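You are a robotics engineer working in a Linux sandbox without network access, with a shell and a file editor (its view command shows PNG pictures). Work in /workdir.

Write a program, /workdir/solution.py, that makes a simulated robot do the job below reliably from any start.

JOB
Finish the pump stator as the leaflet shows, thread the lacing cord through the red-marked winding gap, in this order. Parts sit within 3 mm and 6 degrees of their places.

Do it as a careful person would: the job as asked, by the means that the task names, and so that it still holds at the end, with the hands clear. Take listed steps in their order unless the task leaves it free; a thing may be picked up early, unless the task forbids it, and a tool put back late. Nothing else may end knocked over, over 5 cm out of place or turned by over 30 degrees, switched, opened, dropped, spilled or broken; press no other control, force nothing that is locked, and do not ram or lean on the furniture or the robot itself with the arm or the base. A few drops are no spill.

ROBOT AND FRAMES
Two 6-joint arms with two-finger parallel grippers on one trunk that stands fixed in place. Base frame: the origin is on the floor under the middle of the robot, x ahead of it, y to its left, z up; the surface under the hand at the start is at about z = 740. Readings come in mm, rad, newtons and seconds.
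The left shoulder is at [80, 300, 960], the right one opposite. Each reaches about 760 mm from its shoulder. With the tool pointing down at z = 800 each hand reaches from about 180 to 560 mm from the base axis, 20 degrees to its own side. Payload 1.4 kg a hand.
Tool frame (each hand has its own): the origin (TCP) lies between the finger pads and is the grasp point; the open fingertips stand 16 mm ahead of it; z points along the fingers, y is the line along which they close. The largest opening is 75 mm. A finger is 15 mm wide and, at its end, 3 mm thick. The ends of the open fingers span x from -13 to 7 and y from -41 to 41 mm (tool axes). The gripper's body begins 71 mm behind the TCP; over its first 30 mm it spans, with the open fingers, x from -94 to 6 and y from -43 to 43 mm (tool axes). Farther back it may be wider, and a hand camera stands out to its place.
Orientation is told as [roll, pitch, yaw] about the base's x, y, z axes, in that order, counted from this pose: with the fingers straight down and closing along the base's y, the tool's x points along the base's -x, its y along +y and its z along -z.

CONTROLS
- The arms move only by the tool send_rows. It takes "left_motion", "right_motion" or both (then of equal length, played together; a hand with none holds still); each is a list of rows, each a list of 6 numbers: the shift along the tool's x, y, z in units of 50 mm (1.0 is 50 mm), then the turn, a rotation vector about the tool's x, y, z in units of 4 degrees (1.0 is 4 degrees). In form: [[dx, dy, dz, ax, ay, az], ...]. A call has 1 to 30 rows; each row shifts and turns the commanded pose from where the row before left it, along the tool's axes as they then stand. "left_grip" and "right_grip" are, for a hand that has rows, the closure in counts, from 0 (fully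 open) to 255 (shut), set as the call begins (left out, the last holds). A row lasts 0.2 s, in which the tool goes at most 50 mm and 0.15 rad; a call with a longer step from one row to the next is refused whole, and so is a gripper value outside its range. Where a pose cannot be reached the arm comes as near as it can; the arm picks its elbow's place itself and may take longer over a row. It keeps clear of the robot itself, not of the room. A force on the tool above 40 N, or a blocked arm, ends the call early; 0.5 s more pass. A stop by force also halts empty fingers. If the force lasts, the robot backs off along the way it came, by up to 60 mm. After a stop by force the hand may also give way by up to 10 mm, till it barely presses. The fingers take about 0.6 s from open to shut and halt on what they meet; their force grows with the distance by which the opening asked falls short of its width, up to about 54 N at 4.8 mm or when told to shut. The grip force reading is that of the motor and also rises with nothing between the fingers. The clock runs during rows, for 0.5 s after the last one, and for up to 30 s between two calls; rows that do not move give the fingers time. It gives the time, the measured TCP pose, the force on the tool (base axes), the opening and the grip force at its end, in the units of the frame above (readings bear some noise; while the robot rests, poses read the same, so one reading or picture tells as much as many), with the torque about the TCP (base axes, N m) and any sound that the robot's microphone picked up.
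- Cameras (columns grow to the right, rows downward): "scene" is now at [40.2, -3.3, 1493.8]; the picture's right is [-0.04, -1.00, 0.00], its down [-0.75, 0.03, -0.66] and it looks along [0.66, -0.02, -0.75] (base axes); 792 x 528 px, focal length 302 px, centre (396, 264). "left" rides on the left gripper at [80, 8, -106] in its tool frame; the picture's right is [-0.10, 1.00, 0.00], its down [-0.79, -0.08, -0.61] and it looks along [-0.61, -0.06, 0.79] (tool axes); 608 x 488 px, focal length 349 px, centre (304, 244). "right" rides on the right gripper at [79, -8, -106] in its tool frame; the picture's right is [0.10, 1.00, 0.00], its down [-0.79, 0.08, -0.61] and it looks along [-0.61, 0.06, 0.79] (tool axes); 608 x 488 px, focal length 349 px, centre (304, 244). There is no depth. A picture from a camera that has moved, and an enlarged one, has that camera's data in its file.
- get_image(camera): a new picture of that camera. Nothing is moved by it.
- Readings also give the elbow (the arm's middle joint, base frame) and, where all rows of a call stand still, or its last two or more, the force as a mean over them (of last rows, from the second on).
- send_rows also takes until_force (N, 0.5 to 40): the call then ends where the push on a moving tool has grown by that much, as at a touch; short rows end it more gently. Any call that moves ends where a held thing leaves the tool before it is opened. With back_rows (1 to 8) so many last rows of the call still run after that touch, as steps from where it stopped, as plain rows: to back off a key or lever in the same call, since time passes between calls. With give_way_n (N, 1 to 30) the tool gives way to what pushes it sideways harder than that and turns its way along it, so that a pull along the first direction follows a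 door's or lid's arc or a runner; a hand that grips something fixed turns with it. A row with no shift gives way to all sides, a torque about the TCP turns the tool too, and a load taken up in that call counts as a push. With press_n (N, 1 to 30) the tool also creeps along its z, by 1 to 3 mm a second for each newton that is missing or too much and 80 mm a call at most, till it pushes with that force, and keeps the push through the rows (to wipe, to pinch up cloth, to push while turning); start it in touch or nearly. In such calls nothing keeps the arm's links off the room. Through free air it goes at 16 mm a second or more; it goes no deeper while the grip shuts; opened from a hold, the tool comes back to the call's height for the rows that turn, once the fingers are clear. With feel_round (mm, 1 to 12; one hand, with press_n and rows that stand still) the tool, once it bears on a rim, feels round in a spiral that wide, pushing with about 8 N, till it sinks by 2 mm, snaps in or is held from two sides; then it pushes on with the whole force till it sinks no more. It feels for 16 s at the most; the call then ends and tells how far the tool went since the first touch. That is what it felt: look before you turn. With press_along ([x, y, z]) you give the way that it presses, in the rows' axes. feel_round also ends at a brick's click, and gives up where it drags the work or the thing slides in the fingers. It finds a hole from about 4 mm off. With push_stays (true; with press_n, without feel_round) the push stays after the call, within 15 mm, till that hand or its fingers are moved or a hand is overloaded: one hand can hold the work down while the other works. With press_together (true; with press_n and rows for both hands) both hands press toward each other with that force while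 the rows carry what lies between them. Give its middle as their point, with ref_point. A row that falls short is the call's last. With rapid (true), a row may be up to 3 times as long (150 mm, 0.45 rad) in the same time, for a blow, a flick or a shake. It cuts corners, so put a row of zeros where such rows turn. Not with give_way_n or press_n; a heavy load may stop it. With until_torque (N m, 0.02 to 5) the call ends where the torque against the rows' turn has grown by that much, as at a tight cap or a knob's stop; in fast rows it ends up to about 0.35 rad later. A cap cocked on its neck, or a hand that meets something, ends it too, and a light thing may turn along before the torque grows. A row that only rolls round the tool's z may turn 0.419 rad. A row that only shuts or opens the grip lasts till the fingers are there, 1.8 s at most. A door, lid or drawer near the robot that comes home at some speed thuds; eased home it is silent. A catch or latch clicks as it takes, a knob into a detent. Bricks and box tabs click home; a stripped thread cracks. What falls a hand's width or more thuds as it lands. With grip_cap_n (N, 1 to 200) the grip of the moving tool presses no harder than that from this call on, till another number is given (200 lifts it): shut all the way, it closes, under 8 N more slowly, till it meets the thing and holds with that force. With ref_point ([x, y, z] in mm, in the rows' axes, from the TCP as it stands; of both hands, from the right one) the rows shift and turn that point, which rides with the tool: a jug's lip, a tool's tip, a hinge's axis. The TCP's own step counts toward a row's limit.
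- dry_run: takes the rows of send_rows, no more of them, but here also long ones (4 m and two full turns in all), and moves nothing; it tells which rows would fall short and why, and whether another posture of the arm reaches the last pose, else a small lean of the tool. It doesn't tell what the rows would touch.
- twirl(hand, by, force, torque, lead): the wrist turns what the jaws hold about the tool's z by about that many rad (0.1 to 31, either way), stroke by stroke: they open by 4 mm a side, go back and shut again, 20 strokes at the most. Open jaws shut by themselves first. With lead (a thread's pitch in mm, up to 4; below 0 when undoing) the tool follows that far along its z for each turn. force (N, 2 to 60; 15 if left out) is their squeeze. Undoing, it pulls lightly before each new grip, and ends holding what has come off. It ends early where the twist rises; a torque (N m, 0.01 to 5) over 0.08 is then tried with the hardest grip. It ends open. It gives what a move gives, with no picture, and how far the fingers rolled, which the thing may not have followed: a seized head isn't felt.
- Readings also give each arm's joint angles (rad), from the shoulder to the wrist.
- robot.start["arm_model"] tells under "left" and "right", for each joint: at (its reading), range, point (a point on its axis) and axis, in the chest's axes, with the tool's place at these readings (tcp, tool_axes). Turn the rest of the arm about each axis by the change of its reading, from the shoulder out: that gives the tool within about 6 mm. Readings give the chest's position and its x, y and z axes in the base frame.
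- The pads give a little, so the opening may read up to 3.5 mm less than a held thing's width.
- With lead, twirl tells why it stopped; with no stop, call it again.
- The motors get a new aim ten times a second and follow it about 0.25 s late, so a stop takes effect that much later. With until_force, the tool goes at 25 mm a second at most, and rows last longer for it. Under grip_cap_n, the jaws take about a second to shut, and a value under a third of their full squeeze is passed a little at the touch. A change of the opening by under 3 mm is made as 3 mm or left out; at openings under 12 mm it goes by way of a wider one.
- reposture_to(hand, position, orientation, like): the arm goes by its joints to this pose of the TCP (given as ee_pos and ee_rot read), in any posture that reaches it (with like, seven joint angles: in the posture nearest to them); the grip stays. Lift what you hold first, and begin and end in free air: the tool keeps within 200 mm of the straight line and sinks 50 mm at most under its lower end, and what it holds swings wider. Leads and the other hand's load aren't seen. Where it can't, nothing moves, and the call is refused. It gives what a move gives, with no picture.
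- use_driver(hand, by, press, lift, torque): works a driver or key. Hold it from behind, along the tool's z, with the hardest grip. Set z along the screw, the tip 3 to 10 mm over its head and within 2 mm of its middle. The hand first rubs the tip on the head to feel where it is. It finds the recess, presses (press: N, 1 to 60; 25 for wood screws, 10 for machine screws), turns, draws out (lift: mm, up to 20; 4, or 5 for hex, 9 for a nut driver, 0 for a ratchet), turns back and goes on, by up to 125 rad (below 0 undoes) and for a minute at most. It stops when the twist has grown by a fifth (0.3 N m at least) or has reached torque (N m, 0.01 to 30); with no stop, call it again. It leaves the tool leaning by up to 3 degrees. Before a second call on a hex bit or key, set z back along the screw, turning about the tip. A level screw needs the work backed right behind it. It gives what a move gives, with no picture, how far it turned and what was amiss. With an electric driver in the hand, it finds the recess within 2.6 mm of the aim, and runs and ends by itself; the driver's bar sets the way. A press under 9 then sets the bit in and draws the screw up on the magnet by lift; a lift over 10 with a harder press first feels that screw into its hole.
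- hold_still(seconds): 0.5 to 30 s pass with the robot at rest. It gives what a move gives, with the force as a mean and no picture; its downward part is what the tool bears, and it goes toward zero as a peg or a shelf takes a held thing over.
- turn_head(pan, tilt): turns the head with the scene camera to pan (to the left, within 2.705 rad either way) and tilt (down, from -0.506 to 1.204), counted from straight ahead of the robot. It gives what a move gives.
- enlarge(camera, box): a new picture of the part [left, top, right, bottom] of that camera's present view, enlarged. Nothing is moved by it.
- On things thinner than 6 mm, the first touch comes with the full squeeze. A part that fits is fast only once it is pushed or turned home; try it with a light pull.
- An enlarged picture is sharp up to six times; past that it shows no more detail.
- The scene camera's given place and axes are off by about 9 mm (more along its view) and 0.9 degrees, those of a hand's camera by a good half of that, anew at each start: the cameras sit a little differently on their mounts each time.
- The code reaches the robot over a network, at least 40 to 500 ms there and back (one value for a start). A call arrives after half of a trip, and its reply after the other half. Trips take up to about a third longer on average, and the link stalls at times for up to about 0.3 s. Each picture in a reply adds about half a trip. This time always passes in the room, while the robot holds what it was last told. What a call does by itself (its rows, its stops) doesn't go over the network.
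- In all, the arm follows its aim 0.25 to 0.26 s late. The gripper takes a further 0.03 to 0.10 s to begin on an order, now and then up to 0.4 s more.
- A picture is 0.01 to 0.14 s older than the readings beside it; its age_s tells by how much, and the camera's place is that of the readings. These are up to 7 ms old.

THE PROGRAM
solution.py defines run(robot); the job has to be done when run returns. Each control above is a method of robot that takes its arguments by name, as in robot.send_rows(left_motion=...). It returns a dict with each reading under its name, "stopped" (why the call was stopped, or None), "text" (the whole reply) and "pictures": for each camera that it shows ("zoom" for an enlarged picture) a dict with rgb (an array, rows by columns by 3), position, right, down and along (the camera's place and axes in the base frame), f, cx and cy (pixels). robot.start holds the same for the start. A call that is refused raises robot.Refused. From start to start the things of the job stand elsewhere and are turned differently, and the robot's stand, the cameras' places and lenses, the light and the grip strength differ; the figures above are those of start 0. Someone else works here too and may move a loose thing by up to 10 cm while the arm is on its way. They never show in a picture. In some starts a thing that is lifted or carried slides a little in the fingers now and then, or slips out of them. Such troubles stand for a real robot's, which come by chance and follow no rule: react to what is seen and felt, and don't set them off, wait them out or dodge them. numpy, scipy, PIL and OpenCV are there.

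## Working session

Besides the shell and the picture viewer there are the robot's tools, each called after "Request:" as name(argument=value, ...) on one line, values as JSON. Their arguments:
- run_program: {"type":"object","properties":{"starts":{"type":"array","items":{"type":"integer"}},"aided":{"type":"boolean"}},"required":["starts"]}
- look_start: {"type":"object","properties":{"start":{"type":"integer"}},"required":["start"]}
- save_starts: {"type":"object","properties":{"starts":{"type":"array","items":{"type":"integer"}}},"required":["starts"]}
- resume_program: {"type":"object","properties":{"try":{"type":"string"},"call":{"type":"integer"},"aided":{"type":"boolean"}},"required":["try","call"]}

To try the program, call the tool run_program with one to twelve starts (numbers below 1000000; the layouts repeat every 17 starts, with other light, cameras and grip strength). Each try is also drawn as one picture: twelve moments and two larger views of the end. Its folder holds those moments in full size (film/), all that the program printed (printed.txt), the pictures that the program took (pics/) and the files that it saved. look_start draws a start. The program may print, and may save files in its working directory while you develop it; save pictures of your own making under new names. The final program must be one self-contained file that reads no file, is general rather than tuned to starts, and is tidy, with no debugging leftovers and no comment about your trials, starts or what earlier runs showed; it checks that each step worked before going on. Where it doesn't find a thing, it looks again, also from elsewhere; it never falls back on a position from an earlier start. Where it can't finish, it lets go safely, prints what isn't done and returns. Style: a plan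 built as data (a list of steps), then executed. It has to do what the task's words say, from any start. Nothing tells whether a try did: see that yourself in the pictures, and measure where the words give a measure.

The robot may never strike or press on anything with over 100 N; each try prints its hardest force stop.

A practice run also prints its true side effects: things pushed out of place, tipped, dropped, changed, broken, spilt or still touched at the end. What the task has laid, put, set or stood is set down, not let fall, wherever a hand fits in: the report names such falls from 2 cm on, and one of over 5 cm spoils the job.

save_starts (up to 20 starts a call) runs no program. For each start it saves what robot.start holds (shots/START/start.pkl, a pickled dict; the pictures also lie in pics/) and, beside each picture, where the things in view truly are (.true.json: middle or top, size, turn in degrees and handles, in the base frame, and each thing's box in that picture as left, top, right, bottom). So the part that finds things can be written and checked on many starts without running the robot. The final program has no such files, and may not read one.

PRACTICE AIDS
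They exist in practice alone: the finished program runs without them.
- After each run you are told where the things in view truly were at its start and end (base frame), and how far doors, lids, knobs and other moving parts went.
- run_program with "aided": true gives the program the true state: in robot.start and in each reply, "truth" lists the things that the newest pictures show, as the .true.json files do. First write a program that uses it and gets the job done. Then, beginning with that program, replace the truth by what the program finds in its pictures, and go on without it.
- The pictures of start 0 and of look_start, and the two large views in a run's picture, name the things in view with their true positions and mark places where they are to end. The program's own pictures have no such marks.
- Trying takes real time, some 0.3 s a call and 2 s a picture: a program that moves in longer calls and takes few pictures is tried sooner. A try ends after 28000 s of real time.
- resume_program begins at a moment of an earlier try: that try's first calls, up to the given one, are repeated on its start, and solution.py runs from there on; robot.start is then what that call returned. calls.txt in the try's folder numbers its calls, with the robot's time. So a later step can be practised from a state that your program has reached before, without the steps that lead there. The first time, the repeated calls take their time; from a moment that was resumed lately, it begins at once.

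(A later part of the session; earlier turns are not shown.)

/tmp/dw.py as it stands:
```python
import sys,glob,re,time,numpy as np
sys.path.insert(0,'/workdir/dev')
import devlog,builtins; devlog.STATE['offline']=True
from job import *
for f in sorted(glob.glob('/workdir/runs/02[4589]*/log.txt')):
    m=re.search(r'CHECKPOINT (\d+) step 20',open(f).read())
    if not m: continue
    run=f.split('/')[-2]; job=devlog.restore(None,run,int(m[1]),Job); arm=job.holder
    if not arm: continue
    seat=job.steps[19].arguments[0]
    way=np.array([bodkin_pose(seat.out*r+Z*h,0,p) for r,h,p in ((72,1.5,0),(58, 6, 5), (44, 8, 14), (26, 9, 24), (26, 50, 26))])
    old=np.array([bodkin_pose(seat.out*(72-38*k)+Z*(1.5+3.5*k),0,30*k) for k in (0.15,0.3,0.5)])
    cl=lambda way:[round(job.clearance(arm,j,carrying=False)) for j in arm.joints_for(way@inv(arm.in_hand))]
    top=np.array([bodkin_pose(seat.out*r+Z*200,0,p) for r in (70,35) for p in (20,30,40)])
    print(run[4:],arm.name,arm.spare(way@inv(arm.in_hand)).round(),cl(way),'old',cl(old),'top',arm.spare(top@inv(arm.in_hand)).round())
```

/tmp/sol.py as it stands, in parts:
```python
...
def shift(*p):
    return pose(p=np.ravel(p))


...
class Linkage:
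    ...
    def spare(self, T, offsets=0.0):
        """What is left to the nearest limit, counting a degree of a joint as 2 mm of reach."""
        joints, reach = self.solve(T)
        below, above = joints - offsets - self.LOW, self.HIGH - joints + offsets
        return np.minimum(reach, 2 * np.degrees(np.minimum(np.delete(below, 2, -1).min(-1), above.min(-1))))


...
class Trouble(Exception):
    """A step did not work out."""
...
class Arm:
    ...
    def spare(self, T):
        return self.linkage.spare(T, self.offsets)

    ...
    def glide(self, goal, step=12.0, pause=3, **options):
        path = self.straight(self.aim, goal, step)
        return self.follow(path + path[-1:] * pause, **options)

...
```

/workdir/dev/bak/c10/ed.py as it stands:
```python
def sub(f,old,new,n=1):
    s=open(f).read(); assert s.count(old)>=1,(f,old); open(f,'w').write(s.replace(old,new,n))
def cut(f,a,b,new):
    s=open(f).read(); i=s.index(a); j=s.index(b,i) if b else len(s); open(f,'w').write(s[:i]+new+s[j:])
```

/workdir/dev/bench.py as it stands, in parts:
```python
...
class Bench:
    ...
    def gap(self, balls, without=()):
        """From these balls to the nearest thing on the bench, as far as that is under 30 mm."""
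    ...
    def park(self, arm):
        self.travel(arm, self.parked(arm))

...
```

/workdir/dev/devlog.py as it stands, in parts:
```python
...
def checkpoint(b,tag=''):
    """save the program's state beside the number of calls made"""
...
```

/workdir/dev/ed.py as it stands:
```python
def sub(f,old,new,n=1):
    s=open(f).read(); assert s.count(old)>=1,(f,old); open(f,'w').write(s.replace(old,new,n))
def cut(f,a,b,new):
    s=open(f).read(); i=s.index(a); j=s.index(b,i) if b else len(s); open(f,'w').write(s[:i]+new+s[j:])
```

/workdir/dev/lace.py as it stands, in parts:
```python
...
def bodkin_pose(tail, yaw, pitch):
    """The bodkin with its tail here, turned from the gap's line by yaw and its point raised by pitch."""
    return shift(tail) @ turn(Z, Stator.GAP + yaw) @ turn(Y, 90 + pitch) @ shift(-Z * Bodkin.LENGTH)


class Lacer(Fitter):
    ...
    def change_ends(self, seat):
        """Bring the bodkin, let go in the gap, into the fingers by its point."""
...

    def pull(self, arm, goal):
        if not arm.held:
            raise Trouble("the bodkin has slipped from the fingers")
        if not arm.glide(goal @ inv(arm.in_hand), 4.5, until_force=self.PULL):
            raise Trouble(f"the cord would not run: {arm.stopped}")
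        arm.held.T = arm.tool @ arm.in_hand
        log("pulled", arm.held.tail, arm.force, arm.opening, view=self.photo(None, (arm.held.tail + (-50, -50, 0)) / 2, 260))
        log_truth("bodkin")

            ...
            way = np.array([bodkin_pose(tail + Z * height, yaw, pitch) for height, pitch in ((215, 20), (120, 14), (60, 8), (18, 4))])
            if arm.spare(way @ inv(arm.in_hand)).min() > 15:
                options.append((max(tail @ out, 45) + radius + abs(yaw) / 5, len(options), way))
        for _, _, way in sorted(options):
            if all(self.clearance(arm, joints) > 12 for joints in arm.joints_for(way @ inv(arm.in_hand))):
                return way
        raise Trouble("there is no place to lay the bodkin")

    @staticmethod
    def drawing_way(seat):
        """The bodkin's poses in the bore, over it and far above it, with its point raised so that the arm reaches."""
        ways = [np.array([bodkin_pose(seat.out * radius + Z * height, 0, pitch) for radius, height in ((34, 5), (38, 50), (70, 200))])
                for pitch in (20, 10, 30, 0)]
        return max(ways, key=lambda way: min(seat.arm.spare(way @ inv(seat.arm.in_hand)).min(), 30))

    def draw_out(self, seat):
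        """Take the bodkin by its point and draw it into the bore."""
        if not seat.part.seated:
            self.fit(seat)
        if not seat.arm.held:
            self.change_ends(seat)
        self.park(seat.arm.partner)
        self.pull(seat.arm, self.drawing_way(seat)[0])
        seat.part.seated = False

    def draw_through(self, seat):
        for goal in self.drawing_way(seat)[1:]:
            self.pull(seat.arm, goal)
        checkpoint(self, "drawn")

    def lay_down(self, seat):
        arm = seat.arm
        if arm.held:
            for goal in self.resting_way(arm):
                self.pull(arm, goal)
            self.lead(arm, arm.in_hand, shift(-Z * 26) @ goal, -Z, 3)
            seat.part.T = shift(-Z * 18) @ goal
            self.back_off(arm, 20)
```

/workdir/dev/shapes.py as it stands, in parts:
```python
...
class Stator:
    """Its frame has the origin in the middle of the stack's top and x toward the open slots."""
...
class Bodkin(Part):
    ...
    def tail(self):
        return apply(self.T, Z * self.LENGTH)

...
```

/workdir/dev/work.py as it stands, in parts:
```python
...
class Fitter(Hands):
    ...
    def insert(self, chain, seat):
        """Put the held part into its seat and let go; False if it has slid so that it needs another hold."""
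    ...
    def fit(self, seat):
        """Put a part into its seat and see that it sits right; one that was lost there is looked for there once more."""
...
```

```bash
cd /workdir/dev; sed -n '/^class Seat/,/^class Planner/p' grips.py; ./py /tmp/dw.py
```

```text
class Seat:
    """Where a part belongs. Lifts are counted from its pose T along out, the way by which it comes in.

    It enters at STROKE, aimed within PLAY; ENTRY deeper it is within ASTRAY of the middle, unless it has gone past.
    It is let go between LEAST and DROP, and the hand goes back by RETREAT. FORCE tells that it bears on something.
    ways are the poses, with their costs, in which it may be brought; rests are those in which it may then be found.
    The other hand's camera helps once it has been tried ALONE times.
    """

    ENTRY, ASTRAY, FORCE, RETREAT, LOOSE, ALONE = 8, 3.0, 3.5, 40, spread(0.8, 2), 0
    out, part, arm, watched, released = Z, None, None, False, np.inf

    def over(self, way, lift):
        return shift(self.out * lift) @ way

    def find(self, views):
        """The pose in which these pictures show its part at rest, no farther out than where it was let go, or None."""
        rests = [T for T in self.rests if self.offset(T)[0] < self.released + 4]
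        likely = sorted(rests, key=lambda T: -refine(self.part, views, T, self.LOOSE, (8, 4)).merit)[:8]
        fit = max((refine(self.part, views, T, self.LOOSE, (8, 5, 3, 2)) for T in likely), key=lambda fit: fit.merit)
        log("SEATED", fit.share, fit.count, twist_to(HERE, inv(self.T) @ fit.T))
        return fit.T if fit.share > 0.45 and fit.count >= 20 else None

    def remedy(self, part):
        """The way, the points and the goal of the push that sets the part right, if it needs one."""
        if self.offset(part.T)[0] > 2.8:
            return -Z, apply(part.T, level_ring(np.multiply(part.HALF, 0.7), part.LENGTH)), self.T
        return None

    def offset(self, T):
        """The lift of this pose, and how far its middle line misses the mouth's middle."""
        lift = (T[:3, 3] - self.T[:3, 3]) @ self.out
        miss = apply(T, Z * max(self.STROKE - lift, 0)) - self.T[:3, 3]
        return lift, miss - miss @ self.out * self.out


class Slot(Seat):
    kind, STROKE, LEAST, DROP, PLAY = Wedge, Wedge.LENGTH - Stator.WEDGE_REST, 27, 36, 1.0
    ASTRAY, ALONE = 4.5, 2

    def __init__(self, angle):
        self.name, self.T = f"slot wedge at {angle:g} degrees", station(angle, Stator.SLOT, -self.STROKE)
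        self.ways = [(self.T, 0)]

    def find(self, views):
        """Seen across the bore, a wedge is an even dark red in front of the striped copper; find where that ends."""
        lifts = np.arange(-6, 45, 0.5)
        face = apply(self.T, [[(-Wedge.HALF[0], y, Wedge.LENGTH + lift) for y in np.linspace(-2.6, 2.6, 13)] for lift in lifts])
        tops = []
        for view in views:
            if unit(self.T[:3, 3] + Z * self.STROKE - view.T[:3, 3]) @ self.T[:3, 0] > 0.6 and view.shows(face[:16, 6]).all():
                colour = np.log(sample(view.plain, view.project(face)[0]) + 6)
                even = (colour.mean(2).std(1) < 0.2) & ((colour[..., 0] - colour[..., 1]).mean(1) > 0.7)
                tops.append(lifts[np.argmin(even)])
        tops = [top for top in tops if top > -4]
        log("SEATED", tops)
        return self.over(self.T, max(min(tops) - 2, 0)) if tops else None


class Pocket(Seat):
    kind, STROKE, LEAST, DROP, PLAY = Separator, Stator.RING[3] - Stator.GROOVE_FLOOR, 0, 9, 1.0

    def __init__(self, angle):
        self.name, self.T = f"phase separator at {angle:g} degrees", station(angle, Stator.GROOVE, Stator.GROOVE_FLOOR)
        self.ways = [(self.T @ turn(Y, lean), lean / 2) for lean in range(0, 25, 4)]
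        self.rests = [self.T @ shift(X * foot * Stator.GROOVE_PLAY) @ turn(Y, lean)
                      for foot, lean in ((0, 0), (-1, 0), (1, 0), (-1, 5), (-1, 10), (1, -5), (1, -10))]
        self.bias = -0.45

    def remedy(self, part):
        outward, along = self.T[:3, 0], self.T[:3, 1]
        lean, aside = outward @ part.T[:3, 2], along @ (part.centre - self.T[:3, 3])
        if abs(lean) > 0.07:
            way = -outward * np.sign(lean)
            goal = shift(way * 0.75 + outward * self.bias) @ self.T
            self.bias -= 0.6 * np.sign(lean)
            return way, apply(part.T, [part.on_sheet(angle, part.LENGTH - 6) for angle in (-6, 0, 6)]), goal
        if abs(aside) > 2.3:
            rim = apply(part.T, [part.on_sheet(np.sign(along @ part.T[:3, 1] * aside) * part.SPAN, part.LENGTH - 8)])
            return unit(np.cross(rim[0], Z)) * np.sign(aside), rim, self.T
        return None


class Lead(Seat):
    STROKE, LEAST, DROP, PLAY = Stator.LEAD_TOP - Stator.COLLAR_TOP, 3, 18, 0.7

    def __init__(self, kind):
        self.name, self.kind = f"{kind.NAME} on its lead", kind
        self.T = station(Stator.LEADS[kind.COLOUR], Stator.LEAD, Stator.COLLAR_TOP)
        self.ways = [(self.T @ turn(Z, angle), 0) for angle in range(0, 360, 15)]
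        self.rests = [self.over(self.T, lift) for lift in range(0, 30, 3)]


class Gap(Seat):
    """The bodkin's place in the marked gap, with its eye at the stack's rim."""

    kind, STROKE, LEAST, DROP, PLAY = Bodkin, Bodkin.LENGTH, 6, 21, 1.5
    ASTRAY, FORCE, RETREAT, LOOSE = 3.5, 7, 17, np.r_[2.5, 2.5, 0.4, np.radians([0.5, 0.5, 4])]

    def __init__(self):
        self.name, self.out = "bodkin in the marked gap", station(Stator.GAP)[:3, 0]
        self.T = station(Stator.GAP, Stator.OUTSIDE - Bodkin.LENGTH, 6.5) @ turn(Y, 90)
        self.ways = [(self.T @ turn(Z, roll), 0) for roll in range(0, 360, 90)]
        self.aside, neck = np.cross(Z, self.out), shift(self.out * Stator.SLOT)
        self.rests = [neck @ turn(Z, yaw) @ inv(neck) @ shift(-Z * drop) @ self.over(self.T, lift) @ turn(Z, roll)
                      for lift in range(-4, 27, 3) for roll, drop in ((0, 5), (90, 4), (180, 5)) for yaw in (0, -4.5, 4.5)]
        # Its point may also ride on one of the wedges beside the gap.
        self.rests += [shift(self.aside * side * 5.5 + Z * 11.5) @ neck @ turn(Z, -side * yaw) @ turn(self.aside, pitch)
                       @ inv(neck) @ shift(-Z * 6.5) @ self.over(self.T, lift)
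                       for side in (-1, 1) for yaw in (-4, 3, 10) for pitch in (18, 21.5) for lift in range(-3, 10, 3)]

    def remedy(self, part):
        if part.T[2, 3] < Stator.WEDGE_TOP:
            return None
        side = np.sign(part.centre @ self.aside)
        return -side * self.aside, apply(part.T, part.spine(6, 15)), shift(-side * self.aside * 11) @ part.T


# The (arm, hold) pairs in turn, the pose that the last one leads to, the lift at which it lets go,
# and the part to begin with at its pose.
Chain = collections.namedtuple("Chain", "links way lift part start", defaults=(None, None, None))


class Planner(Eyes):
start41 right [15. 22. 45. 66. 65.] [0, 12, 20, 19, 20] old [4, 7, 11] top [ 18.  60. 101. -11.  31.  71.]
start42 right [10. 17. 41. 65. 62.] [1, 14, 23, 17, 19] old [5, 9, 13] top [  7.  49.  91. -20.  22.  64.]
start45 right [ 9. 15. 39. 63. 60.] [4, 17, 21, 16, 18] old [8, 12, 16] top [ -0.  40.  81. -26.  15.  57.]
start51 right [12. 18. 42. 64. 62.] [1, 13, 21, 16, 20] old [5, 8, 12] top [ 12.  54.  95. -16.  26.  66.]
start52 right [12. 19. 45. 70. 68.] [8, 20, 23, 17, 19] old [12, 16, 20] top [ 10.  53.  96. -18.  25.  69.]
start54 right [15. 22. 45. 66. 65.] [1, 13, 21, 17, 20] old [5, 8, 12] top [ 14.  55.  95. -13.  28.  68.]
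start55 right [12. 18. 43. 67. 65.] [1, 14, 23, 18, 19] old [5, 9, 13] top [ 10.  53.  95. -18.  25.  67.]
start57 right [15. 22. 45. 68. 67.] [0, 13, 21, 16, 18] old [4, 8, 12] top [ 18.  60. 102. -11.  31.  72.]
start58 right [15. 21. 45. 67. 65.] [2, 14, 22, 17, 22] old [6, 9, 13] top [ 17.  59. 100. -13.  30.  70.]
start67 left [72. 75. 82. 87. 79.] [4, 16, 21, 17, 17] old [8, 12, 16] top [-16.  -7.  -4. -11.   6.  18.]
start124 right [13. 20. 45. 71. 68.] [5, 17, 23, 17, 19] old [9, 13, 17] top [ 10.  53.  96. -18.  25.  69.]
start128 right [19. 26. 50. 73. 71.] [-1, 12, 20, 18, 19] old [3, 7, 11] top [ 19.  61. 103.  -9.  33.  75.]
start129 right [ 50.  57.  80. 105. 101.] [3, 15, 22, 18, 19] old [7, 11, 15] top [ 35.  76. 117.  10.  51.  93.]
start130 right [10. 17. 41. 66. 62.] [7, 19, 23, 16, 19] old [11, 14, 19] top [ -0.  40.  82. -26.  16.  58.]
start131 right [12. 19. 44. 68. 66.] [3, 15, 21, 16, 20] old [7, 11, 15] top [ 12.  55.  98. -16.  27.  69.]
start132 right [18. 25. 49. 74. 71.] [1, 13, 21, 18, 19] old [5, 9, 13] top [ 14.  56.  99. -14.  28.  71.]
start133 right [17. 23. 46. 68. 66.] [0, 12, 20, 16, 18] old [3, 7, 11] top [ 14.  54.  95. -13.  28.  68.]
start134 right [11. 18. 42. 66. 64.] [0, 13, 21, 18, 20] old [4, 8, 12] top [ 10.  52.  94. -18.  24.  66.]
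start135 right [18. 24. 47. 69. 67.] [0, 12, 20, 16, 18] old [4, 7, 11] top [ 20.  62. 103.  -9.  33.  73.]
start126 right [16. 22. 46. 67. 66.] [1, 13, 22, 16, 20] old [5, 9, 13] top [ 19.  61. 102. -10.  31.  72.]
```

```bash
cd /workdir/dev; cat > /tmp/e.py <<'EOF'
import sys; sys.path.insert(0,'/workdir/dev')
from ed import sub,cut
f='/workdir/dev/lace.py'
sub(f,'''    def pull(self, arm, goal):
        if not arm.held:
            raise Trouble("the bodkin has slipped from the fingers")
        if not arm.glide(goal @ inv(arm.in_hand), 4.5, until_force=self.PULL):''','''    def pull(self, arm, goal):
        """Take the held bodkin to this pose, making up for what the arm trails by."""
        if not arm.held:
            raise Trouble("the bodkin has slipped from the fingers")
        if not arm.glide(shift(np.clip(arm.lag, -6, 6)) @ goal @ inv(arm.in_hand), 4.5, until_force=self.PULL):''')
s=open(f).read()
a=s.index('    @staticmethod\n    def drawing_way'); b=s.index('    def lay_down')
s=s[:a]+'''    def draw_out(self, seat):
        """Take the bodkin by its point and draw it into the bore, raising the point as the tail comes clear of the ring."""
        if not seat.part.seated:
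            self.fit(seat)
        if not seat.arm.held:
            self.change_ends(seat)
        self.park(seat.arm.partner)
        for radius, height, pitch in ((58, 6, 5), (44, 8, 14), (26, 9, 24)):
            if seat.part.tail @ seat.out > radius:
                self.pull(seat.arm, bodkin_pose(seat.out * radius + Z * height, 0, pitch))
        if seat.part.tail @ seat.out > Stator.BORE - 5:
            raise Trouble("the bodkin sticks in the gap")
        seat.part.seated = False

    def draw_through(self, seat):
        """Lift the bodkin out of the bore, and on till the cord's slack has come through the gap."""
        arm = seat.arm
        tops = [bodkin_pose(seat.out * radius + Z * 200, 0, pitch) for radius in (70, 35) for pitch in (30, 20, 40)]
        if seat.part.tail[2] < 40:
            self.pull(arm, bodkin_pose(seat.out * 26 + Z * 50, 0, 26))
        self.pull(arm, max(tops, key=lambda top: min(arm.spare(top @ inv(arm.in_hand)), 30)))
        checkpoint(self, "drawn")

'''+s[b:]
open(f,'w').write(s)
EOF
./py /tmp/e.py; sed -n '/^class Bodkin/,/^class /p' shapes.py; sed -n '/def withdraw/,/def [a-v]/p' bench.py; sed -n '/def park/,/def [a-o]/p' bench.py
```

```text
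class Bodkin(Part):
    """Its point leads; the cord leaves its other end and reaches CORD mm from the knot on the stator."""

    NAME, CUE, HALF, LENGTH, CORD = "lacing bodkin", YELLOW, (1.5, 2.5), 58.0, 270.0
    SHOWN, ROLLS, EYE = (0, 15), (0, 90), 54.0
    LOOKALIKES = [flip @ turn(Z, roll) for flip in (HERE, shift(Z * LENGTH) @ turn(X, 180)) for roll in range(0, 360, 90)]
    CORNERS = np.vstack([level_ring((1.35, 0.15), 0.4), level_ring((1.35, 2.3), 8), level_ring((1.35, 2.3), 57.9)])

    @classmethod
    def symmetries(cls):
        return [turn(Z, angle) for angle in cls.TURNS]

    def twins(self):
        return [self.T]

    @property
    def tail(self):
        return apply(self.T, Z * self.LENGTH)

    @property
    def width(self):
        """Its width as it lies, flat or on edge."""
        return 2 * self.HALF[int(abs(self.T[2, 0]) > 0.7)]

    def edges(self, eye):
        rows = [contour(self.CORNERS, eye, self.CUE, (1.5, 0.6)), flanks(eye, np.zeros(3), 0.95, 60, 63, WHITE, 0.5)]
        sight = unit(eye - self.middle)
        if (np.abs(sight[:2]) * self.HALF[::-1] > 0.55).all():
            crease = np.r_[np.sign(sight[:2]) * (1.35, 2.3), 0]
            rows.append(edge(crease + Z * 9, crease + Z * 56, crease, EITHER))
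        if unit(eye - Z * self.EYE)[0] > 0.3:
            rows.append(moved(shift(self.HALF[0], 0, self.EYE) @ turn(Y, 90), arc(1.1, 0, (1, 0), (-0.8, -0.2, 0.6, 0), 0.35)))
        return np.vstack(rows)

    def favour(self, view, T):
        """The white cord tells its tail from its point."""
        fan = np.array([[(x * k, y * k, 32 + k) for k in range(6)] for x in (-0.5, 0, 0.5) for y in (-0.5, 0, 0.5)])
        tail, point = (sample(view.shades, view.project(apply(T, self.middle + fan * way))[0])[..., 2].mean(1).max() for way in (1, -1))
        return 0.3 * np.tanh(2 * (tail - point))


class Rests:
    def withdraw(self, arm):
        """Take a hand away from whatever it is near, by the roomiest straight way."""
        if self.clearance(arm, arm.joints) > 15 and self.elbow_room(arm, arm.joints) > 25:
            return
        back, outward = -arm.tool[:3, 2], unit(arm.tool[:3, 3] * (1, 1, 0))

        def room(way):
    def parked(self, arm):
        return self.PARKED * (arm.gripper.side, 1, 1, 1, 1, 1)

    @property
    def boxes(self):
    def park(self, arm):
        self.travel(arm, self.parked(arm))

    def withdraw(self, arm):
        """Take a hand away from whatever it is near, by the roomiest straight way."""
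        if self.clearance(arm, arm.joints) > 15 and self.elbow_room(arm, arm.joints) > 25:
            return
        back, outward = -arm.tool[:3, 2], unit(arm.tool[:3, 3] * (1, 1, 0))

        def room(way):
            tools = np.array([shift(way * distance) @ arm.tool for distance in range(5, 56, 10)])
            gaps = [min(self.clearance(arm, joints), self.elbow_room(arm, joints), 8) for joints in arm.joints_for(tools)]
            return sum(gaps) + min(arm.spare(tools).min(), 0)

        way = max((Z, back, unit(Z + back), outward, unit(Z - outward)), key=room)
        arm.glide(shift(way * 55) @ arm.tool, 6)

    def travel(self, arm, goal, opening=None, insist=True):
        """Take the arm to these joint angles, sending the other arm aside if it is in the way."""
        other = arm.partner
        if opening is None and np.abs(arm.told + arm.offsets - goal).max() < 0.01:
            return
        movable = insist and not other.held and np.abs(other.joints - self.parked(other)).max() > 0.1
        path = None if movable and self.elbow_room(arm, goal) < 70 else self.route(arm, goal)
        if path is None and movable:
            self.travel(other, self.parked(other), insist=False)
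            path = self.route(arm, goal)
        if path is None:
            raise Unreachable(f"no clear way for the {arm.name} arm")
        arm.untrim()
        if not arm.follow(path + [goal] * 4, opening):
            raise Trouble(f"the {arm.name} arm was stopped: {arm.stopped}")
```

```bash
cd /workdir/dev; for r in 028_start128 028_start131 028_start133; do ./lg $r 'pulled|closed|astride|bodkin  ?truth|TRUTH' 14 220; echo; done 2>&1 | tail -50
```

```text
(no output)
```

```bash
cd /workdir/dev; cat lg; ls /workdir/runs | tail -15; for r in 028_start128 028_start131; do grep -nE 'pulled|astride|truth' /workdir/runs/$r/log.txt | tail -22 | cut -c1-230; echo; done
```

```text
#!/bin/bash
# lg RUN FROM_PATTERN [N] [WIDTH]: the log without the small moves
sed -n "/$2/,\$p" /workdir/runs/$1/log.txt | grep -v "  lead \|  sweep \|  settle \|^  \(File\|  \)\|^Traceback\|^ *$" | head -${3:-60} | cut -c1-${4:-170}
026_start84
026_start88
027_start121
027_start127
028_start124
028_start126
028_start128
028_start129
028_start130
028_start131
028_start132
028_start133
028_start134
028_start135
029_start126
1170: 2413 c742 t1338 astride [ 1.4   0.58 -3.52  0.11  0.11 -0.2 ] [5.06 3.24 0.31] [ov415]
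1173: 2446 c747 t1350 pulled [-26.73 -28.61   5.61] [-0.76 -0.94  1.15] 3.50 [ov417]
1177: 2457 c749 t1353 pulled [-34.22 -34.8   25.33] [ 1.44  0.89 -5.36] 3.50 [ov418]
1179: 2482 c752 t1363 pulled [-49.04 -48.74 194.39] [-0.97 -0.52 -1.83] 3.50 [ov419]
1184: 2507 c755 t1374 pulled [-120.96   70.49  123.75] [-2.76 -3.24 -1.39] 3.50 [ov420]
1186: 2521 c757 t1380 pulled [-120.95   70.63   30.17] [-1.32 -1.67  0.6 ] 3.50 [ov421]
1188: 2532 c759 t1384 pulled [-120.45   71.08  -31.12] [-4.78 -5.58  0.17] 3.50 [ov422]
1190: 2540 c761 t1388 pulled [-116.36   76.11  -53.68] [-3.46 -3.69  4.48] 3.50 [ov423]

1145: 2419 c743 t1304 astride [ 2.85  3.63  0.13  0.59 -0.71 -0.03] [4.3  3.31 1.91] [ov393]
1148: 2449 c748 t1314 pulled [-25.57 -25.92   0.49] [ 0.57  0.31 -0.58] 3.50 [ov395]
1152: 2458 c750 t1318 pulled [-27.59 -27.54  43.62] [ 0.5   0.81 -1.22] 3.50 [ov396]
1154: 2480 c753 t1327 pulled [-49.8  -49.13 192.98] [-0.19  0.08 -1.21] 3.50 [ov397]
1159: 2505 c756 t1337 pulled [-120.09   43.9   122.44] [-4.2  -4.36 -1.77] 3.50 [ov398]
1161: 2522 c758 t1344 pulled [-121.17   44.21   30.43] [0.78 0.51 1.1 ] 3.50 [ov399]
1163: 2533 c760 t1348 pulled [-122.95   43.88  -29.79] [-3.1  -3.66  0.26] 3.50 [ov400]
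1165: 2541 c762 t1352 pulled [-121.48   45.29  -72.08] [-3.83 -4.96  0.27] 3.50 [ov401]
```

```bash
cd /workdir/dev; echo '{"all":{"limit":8000}}' > drive.json; ./py build.py /tmp/final.py | grep -v ^unused; ./py -c "import job"; mkdir -p bak/c11; cp *.py bak/c11/; cat /workdir/solution.py; wc /tmp/final.py; df -h /workdir | tail -1
```

```text
never used: []
self.? : []
long lines: [] lines 2504
import sys
sys.path.insert(0,'/workdir/dev')
from drive import run
  2504  15721 126017 /tmp/final.py
/dev/vda        252G   19G   63G  23% /
```

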